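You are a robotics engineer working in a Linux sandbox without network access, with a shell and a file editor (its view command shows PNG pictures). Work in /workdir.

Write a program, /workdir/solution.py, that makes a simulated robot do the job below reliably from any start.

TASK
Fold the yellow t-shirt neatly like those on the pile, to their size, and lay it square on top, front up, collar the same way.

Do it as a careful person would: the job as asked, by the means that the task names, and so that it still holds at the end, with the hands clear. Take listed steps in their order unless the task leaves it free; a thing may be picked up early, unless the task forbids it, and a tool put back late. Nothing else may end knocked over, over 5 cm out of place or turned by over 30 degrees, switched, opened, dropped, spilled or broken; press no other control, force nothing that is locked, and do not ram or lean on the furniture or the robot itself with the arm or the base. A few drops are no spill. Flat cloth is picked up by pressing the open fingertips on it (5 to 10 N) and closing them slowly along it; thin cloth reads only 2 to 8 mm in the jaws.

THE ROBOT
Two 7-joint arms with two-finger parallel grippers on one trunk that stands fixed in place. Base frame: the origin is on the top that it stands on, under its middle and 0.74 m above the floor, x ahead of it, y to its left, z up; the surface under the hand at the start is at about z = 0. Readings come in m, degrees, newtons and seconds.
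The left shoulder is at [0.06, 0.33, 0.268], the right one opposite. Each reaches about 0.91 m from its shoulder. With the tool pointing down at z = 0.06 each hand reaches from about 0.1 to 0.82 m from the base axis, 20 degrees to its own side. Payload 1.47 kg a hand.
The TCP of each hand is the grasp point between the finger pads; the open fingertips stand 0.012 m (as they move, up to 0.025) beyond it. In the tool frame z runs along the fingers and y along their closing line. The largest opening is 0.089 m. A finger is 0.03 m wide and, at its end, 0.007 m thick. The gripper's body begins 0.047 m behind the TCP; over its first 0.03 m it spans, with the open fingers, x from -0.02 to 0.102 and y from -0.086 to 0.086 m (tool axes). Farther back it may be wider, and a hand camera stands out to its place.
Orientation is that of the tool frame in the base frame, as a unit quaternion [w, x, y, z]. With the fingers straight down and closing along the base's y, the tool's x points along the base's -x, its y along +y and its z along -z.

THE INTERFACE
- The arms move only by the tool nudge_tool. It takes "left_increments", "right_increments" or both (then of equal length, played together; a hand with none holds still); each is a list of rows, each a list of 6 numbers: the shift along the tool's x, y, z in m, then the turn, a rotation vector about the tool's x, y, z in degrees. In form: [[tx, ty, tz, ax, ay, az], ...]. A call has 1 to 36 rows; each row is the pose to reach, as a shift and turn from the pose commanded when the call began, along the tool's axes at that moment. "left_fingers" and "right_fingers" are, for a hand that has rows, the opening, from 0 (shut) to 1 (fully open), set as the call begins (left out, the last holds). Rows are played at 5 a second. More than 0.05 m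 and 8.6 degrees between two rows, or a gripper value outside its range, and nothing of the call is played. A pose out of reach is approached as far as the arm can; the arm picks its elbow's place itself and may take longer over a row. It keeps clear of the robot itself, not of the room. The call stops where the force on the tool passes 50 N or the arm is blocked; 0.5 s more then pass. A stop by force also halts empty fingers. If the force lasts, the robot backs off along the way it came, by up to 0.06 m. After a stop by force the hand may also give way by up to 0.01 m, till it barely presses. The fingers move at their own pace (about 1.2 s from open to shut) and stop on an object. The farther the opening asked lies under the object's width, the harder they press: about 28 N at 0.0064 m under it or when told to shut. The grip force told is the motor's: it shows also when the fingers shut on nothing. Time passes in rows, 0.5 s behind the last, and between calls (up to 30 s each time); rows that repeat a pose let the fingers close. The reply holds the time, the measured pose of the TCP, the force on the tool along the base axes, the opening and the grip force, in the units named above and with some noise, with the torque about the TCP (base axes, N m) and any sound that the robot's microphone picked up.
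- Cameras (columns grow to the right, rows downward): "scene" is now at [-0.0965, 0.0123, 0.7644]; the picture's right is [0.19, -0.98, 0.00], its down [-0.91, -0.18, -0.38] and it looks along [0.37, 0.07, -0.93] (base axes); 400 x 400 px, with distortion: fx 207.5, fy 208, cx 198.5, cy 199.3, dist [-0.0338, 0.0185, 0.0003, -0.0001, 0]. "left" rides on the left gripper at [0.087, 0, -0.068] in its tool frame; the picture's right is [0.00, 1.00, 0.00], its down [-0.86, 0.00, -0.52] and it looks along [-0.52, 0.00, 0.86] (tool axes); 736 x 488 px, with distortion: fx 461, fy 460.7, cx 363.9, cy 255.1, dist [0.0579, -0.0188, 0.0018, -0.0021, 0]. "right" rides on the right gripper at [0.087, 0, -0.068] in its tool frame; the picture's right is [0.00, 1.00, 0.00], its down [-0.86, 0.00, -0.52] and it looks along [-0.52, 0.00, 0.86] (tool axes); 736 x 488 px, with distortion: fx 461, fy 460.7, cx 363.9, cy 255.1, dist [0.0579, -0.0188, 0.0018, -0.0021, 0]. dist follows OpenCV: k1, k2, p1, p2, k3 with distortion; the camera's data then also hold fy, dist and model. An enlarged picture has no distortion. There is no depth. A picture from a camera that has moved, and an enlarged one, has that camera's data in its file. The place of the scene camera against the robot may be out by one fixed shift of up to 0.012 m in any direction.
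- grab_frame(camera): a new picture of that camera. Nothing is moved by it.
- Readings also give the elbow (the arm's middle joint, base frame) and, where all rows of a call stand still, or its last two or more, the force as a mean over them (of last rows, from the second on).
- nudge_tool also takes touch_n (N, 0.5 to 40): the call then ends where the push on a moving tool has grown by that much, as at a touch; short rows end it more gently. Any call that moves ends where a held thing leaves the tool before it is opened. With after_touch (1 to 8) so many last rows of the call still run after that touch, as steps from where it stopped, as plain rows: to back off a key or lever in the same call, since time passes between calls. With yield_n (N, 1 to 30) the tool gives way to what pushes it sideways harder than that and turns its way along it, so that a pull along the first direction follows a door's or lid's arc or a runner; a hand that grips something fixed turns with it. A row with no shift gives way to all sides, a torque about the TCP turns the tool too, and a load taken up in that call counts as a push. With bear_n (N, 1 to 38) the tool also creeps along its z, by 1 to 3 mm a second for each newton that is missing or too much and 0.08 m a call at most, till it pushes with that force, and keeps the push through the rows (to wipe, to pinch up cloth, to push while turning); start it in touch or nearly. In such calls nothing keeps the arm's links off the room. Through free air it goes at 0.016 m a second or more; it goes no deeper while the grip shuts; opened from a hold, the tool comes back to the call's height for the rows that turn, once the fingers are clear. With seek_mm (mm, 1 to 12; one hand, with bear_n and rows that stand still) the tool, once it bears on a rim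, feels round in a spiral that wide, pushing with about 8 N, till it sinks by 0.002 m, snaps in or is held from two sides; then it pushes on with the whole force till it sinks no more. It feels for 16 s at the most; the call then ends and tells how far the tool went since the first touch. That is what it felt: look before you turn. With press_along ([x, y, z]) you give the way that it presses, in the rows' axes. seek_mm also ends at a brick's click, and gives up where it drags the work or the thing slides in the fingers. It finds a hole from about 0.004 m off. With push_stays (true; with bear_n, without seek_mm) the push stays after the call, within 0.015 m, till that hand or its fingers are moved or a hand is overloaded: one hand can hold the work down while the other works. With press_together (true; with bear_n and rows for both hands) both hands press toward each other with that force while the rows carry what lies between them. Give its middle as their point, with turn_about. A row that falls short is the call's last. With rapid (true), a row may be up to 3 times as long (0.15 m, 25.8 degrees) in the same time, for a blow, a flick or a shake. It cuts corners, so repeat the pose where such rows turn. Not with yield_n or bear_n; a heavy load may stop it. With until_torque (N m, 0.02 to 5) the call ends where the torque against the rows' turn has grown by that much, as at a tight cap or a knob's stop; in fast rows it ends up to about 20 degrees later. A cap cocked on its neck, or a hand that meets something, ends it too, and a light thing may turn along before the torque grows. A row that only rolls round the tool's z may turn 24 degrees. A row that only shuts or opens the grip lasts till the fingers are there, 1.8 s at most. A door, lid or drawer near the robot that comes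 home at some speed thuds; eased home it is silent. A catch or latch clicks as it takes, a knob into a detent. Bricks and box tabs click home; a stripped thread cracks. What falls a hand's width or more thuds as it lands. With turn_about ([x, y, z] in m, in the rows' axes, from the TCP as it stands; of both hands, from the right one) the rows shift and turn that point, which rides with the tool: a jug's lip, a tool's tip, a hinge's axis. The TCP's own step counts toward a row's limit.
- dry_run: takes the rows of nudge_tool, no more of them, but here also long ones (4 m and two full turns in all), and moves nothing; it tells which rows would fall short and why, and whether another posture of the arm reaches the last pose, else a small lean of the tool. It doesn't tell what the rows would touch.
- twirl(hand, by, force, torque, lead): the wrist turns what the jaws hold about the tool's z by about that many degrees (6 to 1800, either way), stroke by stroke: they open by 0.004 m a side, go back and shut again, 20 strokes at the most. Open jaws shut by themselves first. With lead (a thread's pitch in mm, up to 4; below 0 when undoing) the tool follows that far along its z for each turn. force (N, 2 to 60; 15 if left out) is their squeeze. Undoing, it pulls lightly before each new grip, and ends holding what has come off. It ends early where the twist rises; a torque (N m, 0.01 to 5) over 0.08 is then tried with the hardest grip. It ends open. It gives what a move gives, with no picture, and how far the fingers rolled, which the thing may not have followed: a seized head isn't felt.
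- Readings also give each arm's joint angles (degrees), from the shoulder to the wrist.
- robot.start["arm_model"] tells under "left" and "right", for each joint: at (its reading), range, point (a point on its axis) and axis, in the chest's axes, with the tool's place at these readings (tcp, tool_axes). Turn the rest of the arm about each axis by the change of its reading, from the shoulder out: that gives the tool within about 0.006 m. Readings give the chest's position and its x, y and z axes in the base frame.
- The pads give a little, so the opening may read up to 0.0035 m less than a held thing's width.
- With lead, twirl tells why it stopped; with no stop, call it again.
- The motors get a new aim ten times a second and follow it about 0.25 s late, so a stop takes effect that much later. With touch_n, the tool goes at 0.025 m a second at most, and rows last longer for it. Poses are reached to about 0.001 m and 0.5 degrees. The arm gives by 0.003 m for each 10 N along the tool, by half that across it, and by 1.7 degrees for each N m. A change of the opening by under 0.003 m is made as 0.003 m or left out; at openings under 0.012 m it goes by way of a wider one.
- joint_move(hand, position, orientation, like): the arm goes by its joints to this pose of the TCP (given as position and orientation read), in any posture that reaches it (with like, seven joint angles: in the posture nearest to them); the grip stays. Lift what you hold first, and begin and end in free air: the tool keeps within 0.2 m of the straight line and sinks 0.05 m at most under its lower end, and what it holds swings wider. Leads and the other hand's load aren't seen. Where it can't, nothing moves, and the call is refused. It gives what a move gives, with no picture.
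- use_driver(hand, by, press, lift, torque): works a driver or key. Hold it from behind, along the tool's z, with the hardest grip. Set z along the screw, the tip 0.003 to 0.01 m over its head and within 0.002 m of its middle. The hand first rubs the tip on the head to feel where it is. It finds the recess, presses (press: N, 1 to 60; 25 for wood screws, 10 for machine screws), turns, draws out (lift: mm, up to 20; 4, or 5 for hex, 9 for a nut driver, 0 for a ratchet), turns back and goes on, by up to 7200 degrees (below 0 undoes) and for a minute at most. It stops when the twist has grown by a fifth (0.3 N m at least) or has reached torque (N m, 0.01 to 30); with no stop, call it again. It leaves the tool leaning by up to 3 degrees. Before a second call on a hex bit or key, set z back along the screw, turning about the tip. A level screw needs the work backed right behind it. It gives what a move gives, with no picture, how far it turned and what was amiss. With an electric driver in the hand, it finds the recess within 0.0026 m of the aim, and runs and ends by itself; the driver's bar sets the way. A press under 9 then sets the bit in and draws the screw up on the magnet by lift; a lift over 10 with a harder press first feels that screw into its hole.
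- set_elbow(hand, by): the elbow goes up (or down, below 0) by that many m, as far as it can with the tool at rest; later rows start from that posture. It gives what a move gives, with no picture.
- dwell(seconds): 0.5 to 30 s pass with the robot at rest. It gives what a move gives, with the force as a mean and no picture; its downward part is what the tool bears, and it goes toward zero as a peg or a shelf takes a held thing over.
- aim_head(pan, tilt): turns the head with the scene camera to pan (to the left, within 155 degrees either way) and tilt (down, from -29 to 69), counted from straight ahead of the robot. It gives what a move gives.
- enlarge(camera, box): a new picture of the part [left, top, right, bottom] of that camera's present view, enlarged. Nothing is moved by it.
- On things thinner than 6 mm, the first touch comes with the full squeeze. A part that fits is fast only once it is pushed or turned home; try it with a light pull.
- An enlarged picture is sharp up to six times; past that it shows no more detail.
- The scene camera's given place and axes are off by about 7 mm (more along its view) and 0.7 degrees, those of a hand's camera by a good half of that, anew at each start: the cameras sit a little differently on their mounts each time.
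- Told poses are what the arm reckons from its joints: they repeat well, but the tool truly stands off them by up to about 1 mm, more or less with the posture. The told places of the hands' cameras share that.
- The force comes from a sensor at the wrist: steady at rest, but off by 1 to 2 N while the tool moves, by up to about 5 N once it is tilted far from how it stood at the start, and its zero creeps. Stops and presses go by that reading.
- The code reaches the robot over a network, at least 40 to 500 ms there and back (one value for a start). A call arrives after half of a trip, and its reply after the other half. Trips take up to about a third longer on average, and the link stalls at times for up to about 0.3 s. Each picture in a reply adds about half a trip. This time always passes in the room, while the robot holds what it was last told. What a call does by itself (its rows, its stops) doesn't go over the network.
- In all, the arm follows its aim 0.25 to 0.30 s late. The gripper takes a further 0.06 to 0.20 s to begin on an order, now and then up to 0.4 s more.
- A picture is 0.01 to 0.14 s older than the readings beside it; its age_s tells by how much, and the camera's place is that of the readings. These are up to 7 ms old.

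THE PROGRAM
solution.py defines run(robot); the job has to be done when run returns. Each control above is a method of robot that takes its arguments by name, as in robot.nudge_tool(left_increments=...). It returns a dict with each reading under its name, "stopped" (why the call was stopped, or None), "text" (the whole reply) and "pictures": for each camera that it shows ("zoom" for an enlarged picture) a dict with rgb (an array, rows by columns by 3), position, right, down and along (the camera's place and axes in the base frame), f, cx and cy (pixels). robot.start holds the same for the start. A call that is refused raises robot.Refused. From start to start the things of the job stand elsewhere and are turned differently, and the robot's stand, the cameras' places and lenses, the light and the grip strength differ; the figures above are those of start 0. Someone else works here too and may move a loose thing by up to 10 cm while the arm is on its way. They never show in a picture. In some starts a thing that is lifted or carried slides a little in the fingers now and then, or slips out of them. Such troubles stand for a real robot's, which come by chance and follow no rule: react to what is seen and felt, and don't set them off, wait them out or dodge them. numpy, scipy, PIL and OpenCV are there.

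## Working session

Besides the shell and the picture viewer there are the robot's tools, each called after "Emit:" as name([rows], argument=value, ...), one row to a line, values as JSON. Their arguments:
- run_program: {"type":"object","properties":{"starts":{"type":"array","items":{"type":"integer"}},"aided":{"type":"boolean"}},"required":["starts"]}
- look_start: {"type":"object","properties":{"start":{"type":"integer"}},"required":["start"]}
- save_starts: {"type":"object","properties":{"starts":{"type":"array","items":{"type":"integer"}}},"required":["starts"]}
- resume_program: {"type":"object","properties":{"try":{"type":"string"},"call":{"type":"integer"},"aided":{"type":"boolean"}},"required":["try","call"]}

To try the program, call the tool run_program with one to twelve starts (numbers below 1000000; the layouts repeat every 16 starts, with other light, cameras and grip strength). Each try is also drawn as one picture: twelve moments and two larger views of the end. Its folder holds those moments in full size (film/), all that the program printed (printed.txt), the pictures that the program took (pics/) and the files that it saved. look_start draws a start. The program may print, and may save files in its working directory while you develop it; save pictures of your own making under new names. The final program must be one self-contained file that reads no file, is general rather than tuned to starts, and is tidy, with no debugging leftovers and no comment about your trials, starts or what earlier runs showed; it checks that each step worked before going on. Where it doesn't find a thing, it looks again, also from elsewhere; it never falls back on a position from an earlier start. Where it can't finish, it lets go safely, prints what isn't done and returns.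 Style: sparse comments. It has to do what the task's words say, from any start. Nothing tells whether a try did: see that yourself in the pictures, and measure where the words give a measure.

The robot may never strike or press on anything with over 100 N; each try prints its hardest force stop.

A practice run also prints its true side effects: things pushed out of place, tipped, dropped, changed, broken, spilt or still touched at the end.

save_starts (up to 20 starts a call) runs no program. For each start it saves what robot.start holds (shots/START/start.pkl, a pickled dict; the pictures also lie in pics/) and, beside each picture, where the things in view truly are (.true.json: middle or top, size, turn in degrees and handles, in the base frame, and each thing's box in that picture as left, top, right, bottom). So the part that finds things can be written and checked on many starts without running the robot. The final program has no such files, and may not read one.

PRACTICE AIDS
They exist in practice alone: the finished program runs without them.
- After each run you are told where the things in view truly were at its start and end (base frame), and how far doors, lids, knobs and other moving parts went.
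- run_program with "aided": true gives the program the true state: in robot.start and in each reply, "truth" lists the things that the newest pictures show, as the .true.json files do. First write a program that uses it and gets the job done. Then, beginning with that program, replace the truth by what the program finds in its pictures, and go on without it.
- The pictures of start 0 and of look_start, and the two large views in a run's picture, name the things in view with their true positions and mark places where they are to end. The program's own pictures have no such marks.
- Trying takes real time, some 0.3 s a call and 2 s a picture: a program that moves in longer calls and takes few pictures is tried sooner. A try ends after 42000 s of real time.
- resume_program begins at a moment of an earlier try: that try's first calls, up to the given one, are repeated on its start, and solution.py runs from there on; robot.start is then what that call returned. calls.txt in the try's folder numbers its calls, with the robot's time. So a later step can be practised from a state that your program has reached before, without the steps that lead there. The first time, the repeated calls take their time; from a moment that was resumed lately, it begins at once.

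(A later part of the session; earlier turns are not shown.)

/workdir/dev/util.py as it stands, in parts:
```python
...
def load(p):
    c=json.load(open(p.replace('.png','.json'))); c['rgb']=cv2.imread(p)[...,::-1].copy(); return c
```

View /tmp/m.png

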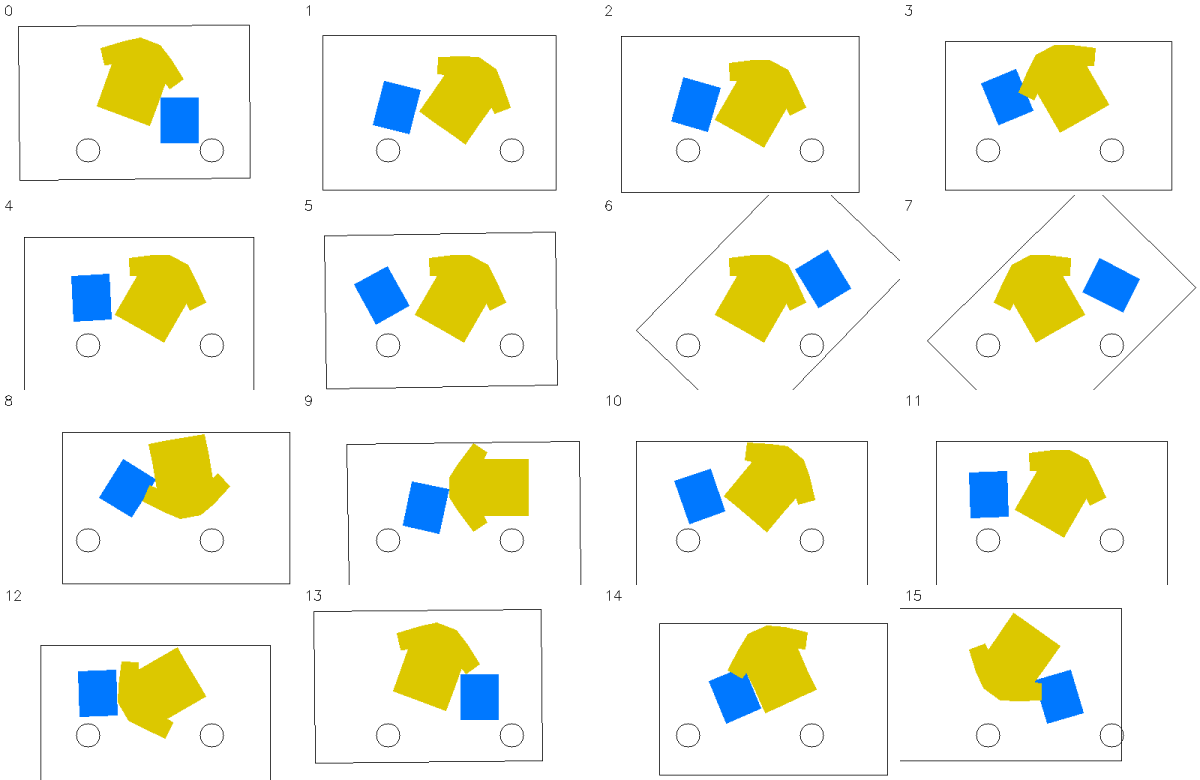

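```bash
cd /workdir/dev
cat > p1.py <<'E'
"""Spread the yellow t-shirt face down, fold it like the pile's top shirt and lay it on the pile."""
import itertools

import cv2
import numpy as np
from scipy import ndimage, optimize
from scipy.spatial.transform import Rotation

HANDS = ("left", "right")
SIDE = {"left": 1, "right": -1}
BASE = {"left": np.array([0.06, 0.33]), "right": np.array([0.06, -0.33])}
SHOULDER_Z = 0.268
TIP = 0.0243            # fingertips beyond the TCP, with the jaws nearly shut
WRIST = 0.271           # fingertips to the wrist, along the tool
WRIST_OFFSET = 0.076
MAX_TWIST = 163.0       # of the hand against the arm's direction
OPEN = 0.089


class Trouble(Exception):
    """A step did not work."""


def unit(deg):
    return np.stack([np.cos(np.radians(deg)), np.sin(np.radians(deg))], -1)


def angle(v):
    return np.degrees(np.arctan2(v[..., 1], v[..., 0]))


def wrap(deg, period=360.0):
    return (deg + period / 2) % period - period / 2


def norm(v):
    return np.linalg.norm(v, axis=-1)


def left_of(v):
    return np.stack([-v[..., 1], v[..., 0]], -1)


def cross(a, b):
    return a[..., 0] * b[..., 1] - a[..., 1] * b[..., 0]


def inside(polygon, points):
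    """How far the points lie inside a convex polygon; negative outside."""
    edges = np.roll(polygon, -1, 0) - polygon
    normals = left_of(edges) / norm(edges)[:, None] * np.sign(cross(edges[0], edges[1]))
    return np.min(points @ normals.T - np.sum(polygon * normals, 1), -1)


def to_segment(p, a, b):
    t = np.sum((p - a) * (b - a), -1) / np.maximum(np.sum((b - a) ** 2, -1), 1e-12)
    return norm(p - a - np.clip(t, 0, 1)[..., None] * (b - a))


# A pose is [x, y, z of the fingertips, heading of the hand camera, lean of the fingers along x and y].

def rotation(pose):
    lean = Rotation.from_rotvec([pose[5], -pose[4], 0], degrees=True)
    return lean * Rotation.from_euler("xz", [180, pose[3]], degrees=True)


def azimuth(hand, xy):
    return angle(np.asarray(xy)[..., :2] - BASE[hand])


def strain(hand, xy, z, lean):
    """By how much the wrist would lie too far from the shoulder, or so near that the elbow swings back."""
    tilt = np.radians(norm(lean))[:, None]
    axis = np.hstack([np.sinc(tilt / np.pi) * np.radians(lean), -np.cos(tilt)])
    flange = np.array([*(xy - BASE[hand]), z - SHOULDER_Z]) - WRIST * axis
    out = flange - axis * np.sum(flange * axis, 1, keepdims=True)
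    wrist = flange - WRIST_OFFSET * out / norm(out)[:, None]
    nearest = np.interp(wrist[:, 2], [0.02, 0.14], [0.125, 0.2])
    return np.maximum(np.maximum(norm(wrist) - 0.63, nearest - norm(wrist[:, :2])), 0)


def pose_at(hand, xy, z, heading, level=False):
    """The most upright pose in reach. With level, both fingertips stay at the same height."""
    xy = np.asarray(xy, float)
    tilts = np.arange(-36.0, 37.0) if level else np.arange(-min(22 + 150 * z, 40), min(36 + 150 * z, 70))
    lean = tilts[:, None] * unit(heading if level else azimuth(hand, xy))
    best = np.argmin(strain(hand, xy, z, lean) + 1e-4 * abs(tilts))
    return np.array([*xy, z, heading, *lean[best]])


class Arms:
    """Moves the two hands through poses in the base frame."""

    def __init__(self, robot):
        self.robot = robot
        self.state = robot.start

    def call(self, name, **args):
        reply = getattr(self.robot, name)(**args)
        if "left_position" in reply:
            self.state = reply
        return reply

    def frame(self, hand):
        w, x, y, z = self.state[hand + "_orientation"]
        return np.array(self.state[hand + "_position"]), Rotation.from_quat([x, y, z, w])

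    def pose(self, hand):
        tcp, turn = self.frame(hand)
        axis = turn.apply([0, 0, 1])
        lean = axis[:2] / max(norm(axis[:2]), 1e-9) * np.degrees(np.arccos(np.clip(-axis[2], -1, 1)))
        upright = Rotation.from_rotvec([-lean[1], lean[0], 0], degrees=True) * turn
        rough = azimuth(hand, tcp) + SIDE[hand] * self.state[hand + "_joint angles"][6]
        heading = rough + wrap(angle(upright.apply([1, 0, 0])) - rough)
        return np.array([*(tcp + TIP * axis), heading, *lean])

    def width(self, hand):
        return self.state[hand + "_width"]

    def force(self, hand):
        return np.array(self.state[hand + "_force"])

    def play(self, paths, opening=None, **options):
        """Runs one pose a row. Returns why the robot stopped, or None."""
        count = max(map(len, paths.values()))
        for first in range(0, count, 36):
            args = dict(options)
            for hand, path in paths.items():
                tcp, turn = self.frame(hand)
                rows = []
                for pose in path[first:first + 36]:
                    goal = rotation(pose)
                    shift = turn.inv().apply(pose[:3] - TIP * goal.apply([0, 0, 1]) - tcp)
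                    rows.append([*shift.tolist(), *(turn.inv() * goal).as_rotvec(degrees=True).tolist()])
                args[hand + "_increments"] = rows
                if opening is not None:
                    args[hand + "_fingers"] = opening / OPEN
            stopped = self.call("nudge_tool", **args)["stopped"]
            if stopped:
                return stopped
        return None

    def move(self, goals, opening=None, step=0.045, turn=7.8, **options):
        """Takes each hand through its list of poses, in step with the other."""
        now = {hand: self.pose(hand) for hand in goals}
        paths = {hand: [] for hand in goals}
        for k in range(max(map(len, goals.values()))):
            then = {hand: way[min(k, len(way) - 1)] for hand, way in goals.items()}
            count = 1
            for hand in goals:
                change = then[hand] - now[hand]
                tilt = np.radians(max(norm(now[hand][4:]), norm(then[hand][4:])))
                swing = norm(change[3:]) * np.sqrt(1 + np.sin(tilt / 2))
                count = max(count, int(np.ceil(max(norm(change[:3]) / step, swing / turn))))
            for hand in goals:
                paths[hand] += list(np.linspace(now[hand], then[hand], count + 1)[1:])
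            now = then
        return self.play(paths, opening, **options)

    def stay(self, hands, rows, opening=None, **options):
        for hand in hands:
            options[hand + "_increments"] = [[0.0] * 6] * rows
            if opening is not None:
                options[hand + "_fingers"] = opening / OPEN
        return self.call("nudge_tool", **options)["stopped"]

    def reset(self, hand, pose):
        """Goes to the pose by the joints, with the elbow up and the wrist untwisted."""
        turn, way = rotation(pose), float(azimuth(hand, pose))
        x, y, z, w = turn.as_quat().tolist()
        self.call("joint_move", hand=hand, position=(pose[:3] - TIP * turn.apply([0, 0, 1])).tolist(),
                  orientation=[w, x, y, z],
                  like=[-SIDE[hand] * way, -20, 0, 120, 0, 80, SIDE[hand] * (float(pose[3]) - way)])


E
cat > p2.py <<'E'
def project(camera, points):
    axes = np.array([camera["right"], camera["down"], camera["along"]])
    x, y, z = np.moveaxis((points - np.asarray(camera["position"])) @ axes.T, -1, 0)
    x, y = x / np.maximum(z, 1e-3), y / np.maximum(z, 1e-3)
    if camera.get("dist") is not None:
        k1, k2, p1, p2, k3 = camera["dist"]
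        r2 = np.minimum(x * x + y * y, 3.0)
        scale = 1 + k1 * r2 + k2 * r2 ** 2 + k3 * r2 ** 3
        x, y = (x * scale + 2 * p1 * x * y + p2 * (r2 + 2 * x * x),
                y * scale + p1 * (r2 + 2 * y * y) + 2 * p2 * x * y)
    return np.stack([camera["f"] * x + camera["cx"], camera.get("fy", camera["f"]) * y + camera["cy"]], -1)


def lifted(xy, z):
    xy = np.asarray(xy, float)
    return np.concatenate([xy, np.full(xy.shape[:-1] + (1,), z)], -1)


def sample(picture, points):
    uv = project(picture, points).astype(np.float32)
    return cv2.remap(picture["rgb"], uv[..., 0], uv[..., 1], cv2.INTER_LINEAR)


def tint(rgb):
    """Logarithms of red over green, blue over green, and green."""
    log = np.log(cv2.GaussianBlur(rgb.astype(np.float32), (0, 0), 0.7) + 4)
    return np.stack([log[..., 0] - log[..., 1], log[..., 2] - log[..., 1], log[..., 1]], -1)


def disc(radius):
    return cv2.getStructuringElement(cv2.MORPH_ELLIPSE, (2 * radius + 1,) * 2)


def opened(mask, radius):
    return cv2.morphologyEx(mask.astype(np.uint8), cv2.MORPH_OPEN, disc(radius)) > 0


def closed(mask, radius):
    return cv2.morphologyEx(mask.astype(np.uint8), cv2.MORPH_CLOSE, disc(radius)) > 0


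def largest(mask):
    labels, count = ndimage.label(mask)
    return labels == 1 + np.argmax(np.bincount(labels.ravel())[1:]) if count else mask


class Grid:
    """A square raster on the table: rows run along x, columns along y."""

    def __init__(self, centre, half, cell):
        self.cell = cell
        self.origin = np.asarray(centre, float) - half
        self.size = int(round(2 * half / cell))
        self.xy = self.origin + cell * np.moveaxis(np.indices((self.size,) * 2), 0, -1)

    def draw(self, polygon):
        mask = np.zeros((self.size,) * 2, np.uint8)
        corners = np.round((polygon - self.origin)[:, ::-1] / self.cell * 16).astype(np.int32)
        return cv2.fillPoly(mask, [corners], 1, shift=4) > 0

    def outline(self, mask):
        contours, _ = cv2.findContours(mask.astype(np.uint8), cv2.RETR_EXTERNAL, cv2.CHAIN_APPROX_NONE)
        return self.origin + self.cell * max(contours, key=len)[:, 0, ::-1]


def find_table(picture):
    """The table top's corners and its tint."""
    grid = Grid((0.25, 0.0), 1.0, 0.005)
    colour = tint(sample(picture, lifted(grid.xy, 0)))
    wood = np.median(colour[np.all(abs(grid.xy - (0.32, 0)) < (0.2, 0.3), -1)], 0)
    smooth = cv2.GaussianBlur(colour, (0, 0), 1.0)
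    edge = np.sqrt(sum(np.sum(g ** 2, -1) for g in np.gradient(smooth, axis=(0, 1))))
    top = largest(opened(np.all(abs(colour - wood) < (0.08, 0.1, 0.45), -1) & (edge < 0.025), 3))
    centre, size, turn = cv2.minAreaRect(grid.xy[top].astype(np.float32))
    return cv2.boxPoints((centre, (size[0] + 0.015, size[1] + 0.015), turn)).astype(float), wood


E
cat > t3.py <<'E'
exec(open('p1.py').read()+open('p2.py').read())
import pickle,glob
for i in sorted(int(p.split('/')[-1]) for p in glob.glob('../shots/*')):
    d=pickle.load(open(f'../shots/{i}/start.pkl','rb')); P,w=find_table(d['pictures']['scene'])
    e=np.roll(P,-1,0)-P
    print(i,np.round(sorted(norm(e[:2])),2),round(float(angle(e[0]))%90),end=' | ')
print()
for r,z in((.15,0),(.19,0),(.2,.12),(.2,.4),(.15,.42),(.72,0),(.78,0),(.83,0),(.6,.43),(.7,.43),(.85,.43)):
    p=pose_at('right',BASE['right']+(r,0),z,0); print(r,z,p[4],strain('right',p[:2],z,p[None,4:]).round(3),end=' | ')
E
python3 t3.py
cat > dbg.py <<'E'
import time, json
_LOG = open("log.txt", "w"); _T0 = time.time()
def log(*a):
    print(*a, file=_LOG, flush=True)
def show(arms, tag):
    s = arms.state
    log("%s t=%.1f real=%.0f %s" % (tag, s["time_s"], time.time() - _T0, (s["stopped"] or "")[:110]))
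    for h in HANDS:
        p = arms.pose(h)
        log("   %s %.3f %.3f %.3f h%.0f l(%.0f,%.0f) F%s w%.4f g%.0f q%s" % (h[0], *p, s[h + "_force"], s[h + "_width"], s[h + "_grip_force"], [int(q) for q in s[h + "_joint angles"]]))
def truth(state):
    return {t["name"].replace("folded ", "").split()[0]: t for t in state.get("truth", [])}
STARTS = {(257,192):0,(288,33):1,(373,3):2,(288,-124):3,(245,-19):4,(357,56):5,(294,-147):6,(196,-92):7,(304,-205):8,(211,-178):9,(281,13):10,(306,-14):11,(267,-53):12,(208,156):13,(288,-153):14,(291,259):15}
def which(state):
    c = truth(state)["yellow"]["centre"]
    return min(STARTS.items(), key=lambda kv: abs(kv[0][0] - c[0] * 1000) + abs(kv[0][1] - c[1] * 1000))[1]
E
cat > e5.py <<'E'
import pickle
def run(robot):
    arms = Arms(robot)
    table, wood = find_table(robot.start["pictures"]["scene"])
    T = truth(robot.start); D = {"truth": T, "tips": []}
    park = {}
    for hand in HANDS:
        ways = -SIDE[hand] * np.arange(0, 60, 5)
        spots = BASE[hand] + 0.31 * unit(ways)
        k = np.argmax(np.minimum(inside(table, spots), 0.15))
        park[hand] = pose_at(hand, spots[k], 0.32, ways[k] - SIDE[hand] * 20)
    for hand in sorted(HANDS, key=lambda h: SIDE[h] * -arms.pose(h)[1]):
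        arms.reset(hand, park[hand]); show(arms, "reset")
    arms.call("aim_head", pan=0, tilt=60)
    scene = D["scene"] = arms.call("grab_frame", camera="scene")["pictures"]["scene"]
    table, wood = find_table(scene)
    def zoom(points):
        uv = project(scene, points); c = (uv.min(0) + uv.max(0)) / 2; r = max(np.ptp(uv, axis=0).max() / 2, 33)
        c = np.clip(c, r, 399 - r)
        return arms.call("enlarge", camera="scene", box=[int(v) for v in (*(c - r), *(c + r))])["pictures"]["zoom"]
    sq = np.array([[1, 1], [1, -1], [-1, 1], [-1, -1]])
    for k in ("yellow", "blue"):
        D[k] = zoom(lifted(T[k]["centre"][:2] + 0.16 * sq, 0.03))
    eye = np.array(scene["position"][:2])
    for spots in ({"left": (0.43, 0.2), "right": (0.43, -0.3)}, {"left": (0.2, 0.14), "right": (0.2, -0.14)}):
        goals = {}
        for hand, xy in spots.items():
            xy = np.array(xy)
            if inside(table, xy) < 0.14: xy = xy - (0.03, 0.1 * SIDE[hand])
            way = angle(xy - eye)
            goals[hand] = [np.array([*xy, 0.13, way, *(-25 * unit(way))])]
        arms.move(goals, opening=0); show(arms, "spot")
        for hand in HANDS:
            p = arms.pose(hand)
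            D["tips"].append((p, zoom(p[None, :3])))
    c = np.array(T["yellow"]["centre"][:2]); D["hand"] = []
    hand = "left" if c[1] > 0 else "right"; other = HANDS[1 - HANDS.index(hand)]
    for dy in (-0.07, 0.07):
        xy = c + (0.055, dy)
        arms.move({hand: [np.array([*xy, 0.27, 0, 31, 0])], other: [park[other]]}, opening=OPEN); show(arms, "look")
        D["hand"].append(arms.call("grab_frame", camera=hand)["pictures"][hand])
    pickle.dump(D, open("data.pkl", "wb"))
E
cat p1.py p2.py dbg.py e5.py > ../solution.py
```

```text
0 [0.8  1.21] 1 | 1 [0.78 1.2 ] 0 | 2 [0.78 1.19] 0 | 3 [0.78 1.19] 89 | 4 [0.79 1.2 ] 0 | 5 [0.8  1.21] 1 | 6 [0.79 1.2 ] 46 | 7 [0.65 1.19] 46 | 8 [0.81 1.23] 0 | 9 [0.8  1.23] 1 | 10 [0.8  1.22] 0 | 11 [0.8  1.22] 90 | 12 [0.79 1.21] 0 | 13 [0.79 1.2 ] 0 | 14 [0.79 1.21] 0 | 15 [0.79 1.21] 0 | 16 [0.79 1.19] 1 | 17 [0.8  1.22] 0 | 18 [0.8  1.22] 89 | 19 [0.8  1.22] 0 | 20 [0.78 1.19] 0 | 21 [0.79 1.21] 0 | 22 [0.8 1.2] 45 | 23 [0.57 1.19] 48 | 24 [0.79 1.19] 0 | 25 [0.78 1.19] 0 | 26 [0.78 1.19] 0 | 27 [0.8  1.22] 0 | 28 [0.78 1.2 ] 0 | 29 [0.79 1.21] 0 | 30 [0.79 1.2 ] 0 | 31 [0.79 1.2 ] 1 | 38 [0.81 1.21] 45 | 39 [0.65 1.24] 49 | 45 [0.79 1.2 ] 89 | 47 [0.8 1.2] 0 | 
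0.15 0 -11.0 [0.] | 0.19 0 -3.0 [0.] | 0.2 0.12 -15.0 [0.] | 0.2 0.4 -16.0 [0.] | 0.15 0.42 -26.0 [0.] | 0.72 0 3.0 [0.] | 0.78 0 17.0 [0.] | 0.83 0 31.0 [0.] | 0.6 0.43 11.0 [0.] | 0.7 0.43 27.0 [0.] | 0.85 0.43 58.0 [0.] | 
```

Emit:
run_program(starts=[0,2,3,6,7,8,9,12,13,14,15,17], aided=true)

```text
start 0: the program ran to its end; ended at 22 s after 16 calls; force stops 0; side effects: none; picture: runs/008_start0/film.png
truly, at the start (base frame, m): yellow t-shirt middle [0.257, 0.192, 0.031], its own corners (two of the hem, then the upper outer ends) [[0.227, 0.175, 0.008], [0.254, 0.173, 0.001], [0.329, 0.116, 0.001], [0.214, 0.286, 0.002]], the middle of its top edge [0.297, 0.216, 0.002], 21% lying open; folded blue t-shirt middle [0.219, -0.158, 0.031], turned -90.0 degrees; folded green t-shirt middle [0.229, -0.155, 0.01], turned -92.0 degrees
truly, at the end (base frame, m): yellow t-shirt middle [0.257, 0.192, 0.031], its own corners (two of the hem, then the upper outer ends) [[0.227, 0.175, 0.008], [0.254, 0.173, 0.001], [0.329, 0.116, 0.001], [0.214, 0.286, 0.002]], the middle of its top edge [0.297, 0.216, 0.002], 21% lying open; folded blue t-shirt middle [0.219, -0.158, 0.031], turned -90.0 degrees; folded green t-shirt middle [0.229, -0.155, 0.01], turned -92.0 degrees

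start 2: the program ran to its end; ended at 17 s after 16 calls; force stops 0; side effects: none; picture: runs/008_start2/film.png
truly, at the start (base frame, m): yellow t-shirt middle [0.373, 0.003, 0.031], its own corners (two of the hem, then the upper outer ends) [[0.407, 0.001, 0.008], [0.386, 0.017, 0.001], [0.353, 0.105, 0.001], [0.358, -0.1, 0.002]], the middle of its top edge [0.326, 0.004, 0.002], 21% lying open; folded blue t-shirt middle [0.302, 0.289, 0.031], turned 74.0 degrees; folded green t-shirt middle [0.293, 0.288, 0.01], turned 71.0 degrees
truly, at the end (base frame, m): yellow t-shirt middle [0.373, 0.003, 0.031], its own corners (two of the hem, then the upper outer ends) [[0.407, 0.001, 0.008], [0.386, 0.017, 0.001], [0.353, 0.105, 0.001], [0.358, -0.1, 0.002]], the middle of its top edge [0.326, 0.004, 0.002], 21% lying open; folded blue t-shirt middle [0.302, 0.289, 0.031], turned 74.0 degrees; folded green t-shirt middle [0.293, 0.288, 0.01], turned 71.0 degrees

start 3: the program ran to its end; ended at 19 s after 16 calls; force stops 0; side effects: none; picture: runs/008_start3/film.png
truly, at the start (base frame, m): yellow t-shirt middle [0.288, -0.124, 0.031], its own corners (two of the hem, then the upper outer ends) [[0.322, -0.119, 0.008], [0.298, -0.108, 0.001], [0.247, -0.029, 0.001], [0.297, -0.228, 0.002]], the middle of its top edge [0.242, -0.133, 0.002], 22% lying open; folded blue t-shirt middle [0.342, 0.227, 0.031], turned 113.0 degrees; folded green t-shirt middle [0.334, 0.22, 0.01], turned 111.0 degrees
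truly, at the end (base frame, m): yellow t-shirt middle [0.288, -0.124, 0.031], its own corners (two of the hem, then the upper outer ends) [[0.322, -0.119, 0.008], [0.298, -0.108, 0.001], [0.247, -0.029, 0.001], [0.297, -0.228, 0.002]], the middle of its top edge [0.242, -0.133, 0.002], 22% lying open; folded blue t-shirt middle [0.342, 0.227, 0.031], turned 113.0 degrees; folded green t-shirt middle [0.334, 0.22, 0.01], turned 111.0 degrees

start 6: the program ran to its end; ended at 23 s after 16 calls; force stops 0; side effects: none; picture: runs/008_start6/film.png
truly, at the start (base frame, m): yellow t-shirt middle [0.294, -0.147, 0.031], its own corners (two of the hem, then the upper outer ends) [[0.282, -0.179, 0.008], [0.304, -0.163, 0.001], [0.397, -0.156, 0.001], [0.199, -0.104, 0.002]], the middle of its top edge [0.308, -0.102, 0.002], 21% lying open; folded blue t-shirt middle [0.412, -0.389, 0.031], turned -59.0 degrees; folded green t-shirt middle [0.419, -0.382, 0.01], turned -62.0 degrees
truly, at the end (base frame, m): yellow t-shirt middle [0.294, -0.147, 0.031], its own corners (two of the hem, then the upper outer ends) [[0.282, -0.179, 0.008], [0.304, -0.163, 0.001], [0.397, -0.156, 0.001], [0.199, -0.104, 0.002]], the middle of its top edge [0.308, -0.102, 0.002], 21% lying open; folded blue t-shirt middle [0.412, -0.389, 0.031], turned -59.0 degrees; folded green t-shirt middle [0.419, -0.382, 0.01], turned -62.0 degrees

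start 7: the program ran to its end; ended at 24 s after 16 calls; force stops 0; side effects: none; picture: runs/008_start7/film.png
truly, at the start (base frame, m): yellow t-shirt middle [0.196, -0.092, 0.031], its own corners (two of the hem, then the upper outer ends) [[0.176, -0.12, 0.008], [0.201, -0.11, 0.001], [0.293, -0.129, 0.001], [0.116, -0.026, 0.002]], the middle of its top edge [0.222, -0.053, 0.002], 21% lying open; folded blue t-shirt middle [0.377, -0.327, 0.031], turned -27.0 degrees; folded green t-shirt middle [0.376, -0.313, 0.01], turned -29.0 degrees
truly, at the end (base frame, m): yellow t-shirt middle [0.196, -0.092, 0.031], its own corners (two of the hem, then the upper outer ends) [[0.176, -0.12, 0.008], [0.201, -0.11, 0.001], [0.293, -0.129, 0.001], [0.116, -0.026, 0.002]], the middle of its top edge [0.222, -0.053, 0.002], 21% lying open; folded blue t-shirt middle [0.377, -0.327, 0.031], turned -27.0 degrees; folded green t-shirt middle [0.376, -0.313, 0.01], turned -29.0 degrees

start 8: the program ran to its end; ended at 20 s after 16 calls; force stops 0; side effects: none; picture: runs/008_start8/film.png
truly, at the start (base frame, m): yellow t-shirt middle [0.304, -0.205, 0.031], its own corners (two of the hem, then the upper outer ends) [[0.338, -0.199, 0.008], [0.313, -0.188, 0.001], [0.26, -0.111, 0.001], [0.316, -0.308, 0.002]], the middle of its top edge [0.259, -0.216, 0.002], 21% lying open; folded blue t-shirt middle [0.335, 0.12, 0.031], turned 58.0 degrees; folded green t-shirt middle [0.327, 0.118, 0.01], turned 55.0 degrees
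truly, at the end (base frame, m): yellow t-shirt middle [0.304, -0.205, 0.031], its own corners (two of the hem, then the upper outer ends) [[0.338, -0.199, 0.008], [0.313, -0.188, 0.001], [0.26, -0.111, 0.001], [0.316, -0.308, 0.002]], the middle of its top edge [0.259, -0.216, 0.002], 21% lying open; folded blue t-shirt middle [0.335, 0.12, 0.031], turned 58.0 degrees; folded green t-shirt middle [0.327, 0.118, 0.01], turned 55.0 degrees

start 9: the program ran to its end; ended at 23 s after 16 calls; force stops 0; side effects: pressed on stair with the arm or base; picture: runs/008_start9/film.png
truly, at the start (base frame, m): yellow t-shirt middle [0.211, -0.178, 0.031], its own corners (two of the hem, then the upper outer ends) [[0.242, -0.165, 0.008], [0.217, -0.159, 0.001], [0.15, -0.094, 0.001], [0.242, -0.276, 0.002]], the middle of its top edge [0.168, -0.196, 0.002], 22% lying open; folded blue t-shirt middle [0.233, 0.129, 0.031], turned 78.0 degrees; folded green t-shirt middle [0.223, 0.131, 0.01], turned 76.0 degrees
truly, at the end (base frame, m): yellow t-shirt middle [0.211, -0.178, 0.031], its own corners (two of the hem, then the upper outer ends) [[0.242, -0.165, 0.008], [0.217, -0.159, 0.001], [0.15, -0.094, 0.001], [0.242, -0.276, 0.002]], the middle of its top edge [0.168, -0.196, 0.002], 22% lying open; folded blue t-shirt middle [0.233, 0.129, 0.031], turned 78.0 degrees; folded green t-shirt middle [0.223, 0.131, 0.01], turned 76.0 degrees

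start 12: the program ran to its end; ended at 25 s after 16 calls; force stops 0; side effects: none; picture: runs/008_start12/film.png
truly, at the start (base frame, m): yellow t-shirt middle [0.267, -0.053, 0.031], its own corners (two of the hem, then the upper outer ends) [[0.299, -0.04, 0.008], [0.273, -0.034, 0.001], [0.206, 0.032, 0.001], [0.297, -0.152, 0.002]], the middle of its top edge [0.224, -0.071, 0.002], 21% lying open; folded blue t-shirt middle [0.281, 0.277, 0.031], turned 92.0 degrees; folded green t-shirt middle [0.271, 0.272, 0.01], turned 90.0 degrees
truly, at the end (base frame, m): yellow t-shirt middle [0.267, -0.053, 0.031], its own corners (two of the hem, then the upper outer ends) [[0.299, -0.04, 0.008], [0.273, -0.034, 0.001], [0.206, 0.032, 0.001], [0.297, -0.152, 0.002]], the middle of its top edge [0.224, -0.071, 0.002], 21% lying open; folded blue t-shirt middle [0.281, 0.277, 0.031], turned 92.0 degrees; folded green t-shirt middle [0.271, 0.272, 0.01], turned 90.0 degrees

start 13: the program ran to its end; ended at 26 s after 16 calls; force stops 0; side effects: none; picture: runs/008_start13/film.png
truly, at the start (base frame, m): yellow t-shirt middle [0.208, 0.156, 0.031], its own corners (two of the hem, then the upper outer ends) [[0.18, 0.137, 0.008], [0.207, 0.137, 0.001], [0.286, 0.086, 0.001], [0.158, 0.246, 0.002]], the middle of its top edge [0.247, 0.183, 0.002], 22% lying open; folded blue t-shirt middle [0.261, -0.158, 0.031], turned -90.0 degrees; folded green t-shirt middle [0.271, -0.154, 0.01], turned -92.0 degrees
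truly, at the end (base frame, m): yellow t-shirt middle [0.208, 0.156, 0.031], its own corners (two of the hem, then the upper outer ends) [[0.18, 0.137, 0.008], [0.207, 0.137, 0.001], [0.286, 0.086, 0.001], [0.158, 0.246, 0.002]], the middle of its top edge [0.247, 0.183, 0.002], 22% lying open; folded blue t-shirt middle [0.261, -0.158, 0.031], turned -90.0 degrees; folded green t-shirt middle [0.271, -0.154, 0.01], turned -92.0 degrees

start 14: the program ran to its end; ended at 23 s after 16 calls; force stops 0; side effects: none; picture: runs/008_start14/film.png
truly, at the start (base frame, m): yellow t-shirt middle [0.288, -0.153, 0.031], its own corners (two of the hem, then the upper outer ends) [[0.32, -0.143, 0.008], [0.295, -0.136, 0.001], [0.233, -0.065, 0.001], [0.312, -0.254, 0.002]], the middle of its top edge [0.244, -0.169, 0.002], 21% lying open; folded blue t-shirt middle [0.273, 0.079, 0.031], turned 113.0 degrees; folded green t-shirt middle [0.266, 0.071, 0.01], turned 110.0 degrees
truly, at the end (base frame, m): yellow t-shirt middle [0.288, -0.153, 0.031], its own corners (two of the hem, then the upper outer ends) [[0.32, -0.143, 0.008], [0.295, -0.136, 0.001], [0.233, -0.065, 0.001], [0.312, -0.254, 0.002]], the middle of its top edge [0.244, -0.169, 0.002], 21% lying open; folded blue t-shirt middle [0.273, 0.079, 0.031], turned 113.0 degrees; folded green t-shirt middle [0.266, 0.071, 0.01], turned 110.0 degrees

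start 15: the program ran to its end; ended at 24 s after 16 calls; force stops 0; side effects: none; picture: runs/008_start15/film.png
truly, at the start (base frame, m): yellow t-shirt middle [0.291, 0.259, 0.031], its own corners (two of the hem, then the upper outer ends) [[0.258, 0.25, 0.008], [0.283, 0.242, 0.001], [0.343, 0.17, 0.001], [0.27, 0.361, 0.002]], the middle of its top edge [0.336, 0.274, 0.002], 22% lying open; folded blue t-shirt middle [0.264, -0.048, 0.031], turned -74.0 degrees; folded green t-shirt middle [0.274, -0.036, 0.01], turned -77.0 degrees
truly, at the end (base frame, m): yellow t-shirt middle [0.291, 0.259, 0.031], its own corners (two of the hem, then the upper outer ends) [[0.258, 0.25, 0.008], [0.283, 0.242, 0.001], [0.343, 0.17, 0.001], [0.27, 0.361, 0.002]], the middle of its top edge [0.336, 0.274, 0.002], 22% lying open; folded blue t-shirt middle [0.264, -0.048, 0.031], turned -74.0 degrees; folded green t-shirt middle [0.274, -0.036, 0.01], turned -77.0 degrees

start 17: the program ran to its end; ended at 22 s after 16 calls; force stops 0; side effects: none; picture: runs/008_start17/film.png
truly, at the start (base frame, m): yellow t-shirt middle [0.288, 0.033, 0.031], its own corners (two of the hem, then the upper outer ends) [[0.314, 0.054, 0.008], [0.288, 0.052, 0.001], [0.205, 0.096, 0.001], [0.346, -0.053, 0.002]], the middle of its top edge [0.252, 0.003, 0.002], 21% lying open; folded blue t-shirt middle [0.286, 0.284, 0.031], turned 76.0 degrees; folded green t-shirt middle [0.276, 0.284, 0.01], turned 73.0 degrees
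truly, at the end (base frame, m): yellow t-shirt middle [0.288, 0.033, 0.031], its own corners (two of the hem, then the upper outer ends) [[0.314, 0.054, 0.008], [0.288, 0.052, 0.001], [0.205, 0.096, 0.001], [0.346, -0.053, 0.002]], the middle of its top edge [0.252, 0.003, 0.002], 21% lying open; folded blue t-shirt middle [0.286, 0.284, 0.031], turned 76.0 degrees; folded green t-shirt middle [0.276, 0.284, 0.01], turned 73.0 degrees
```

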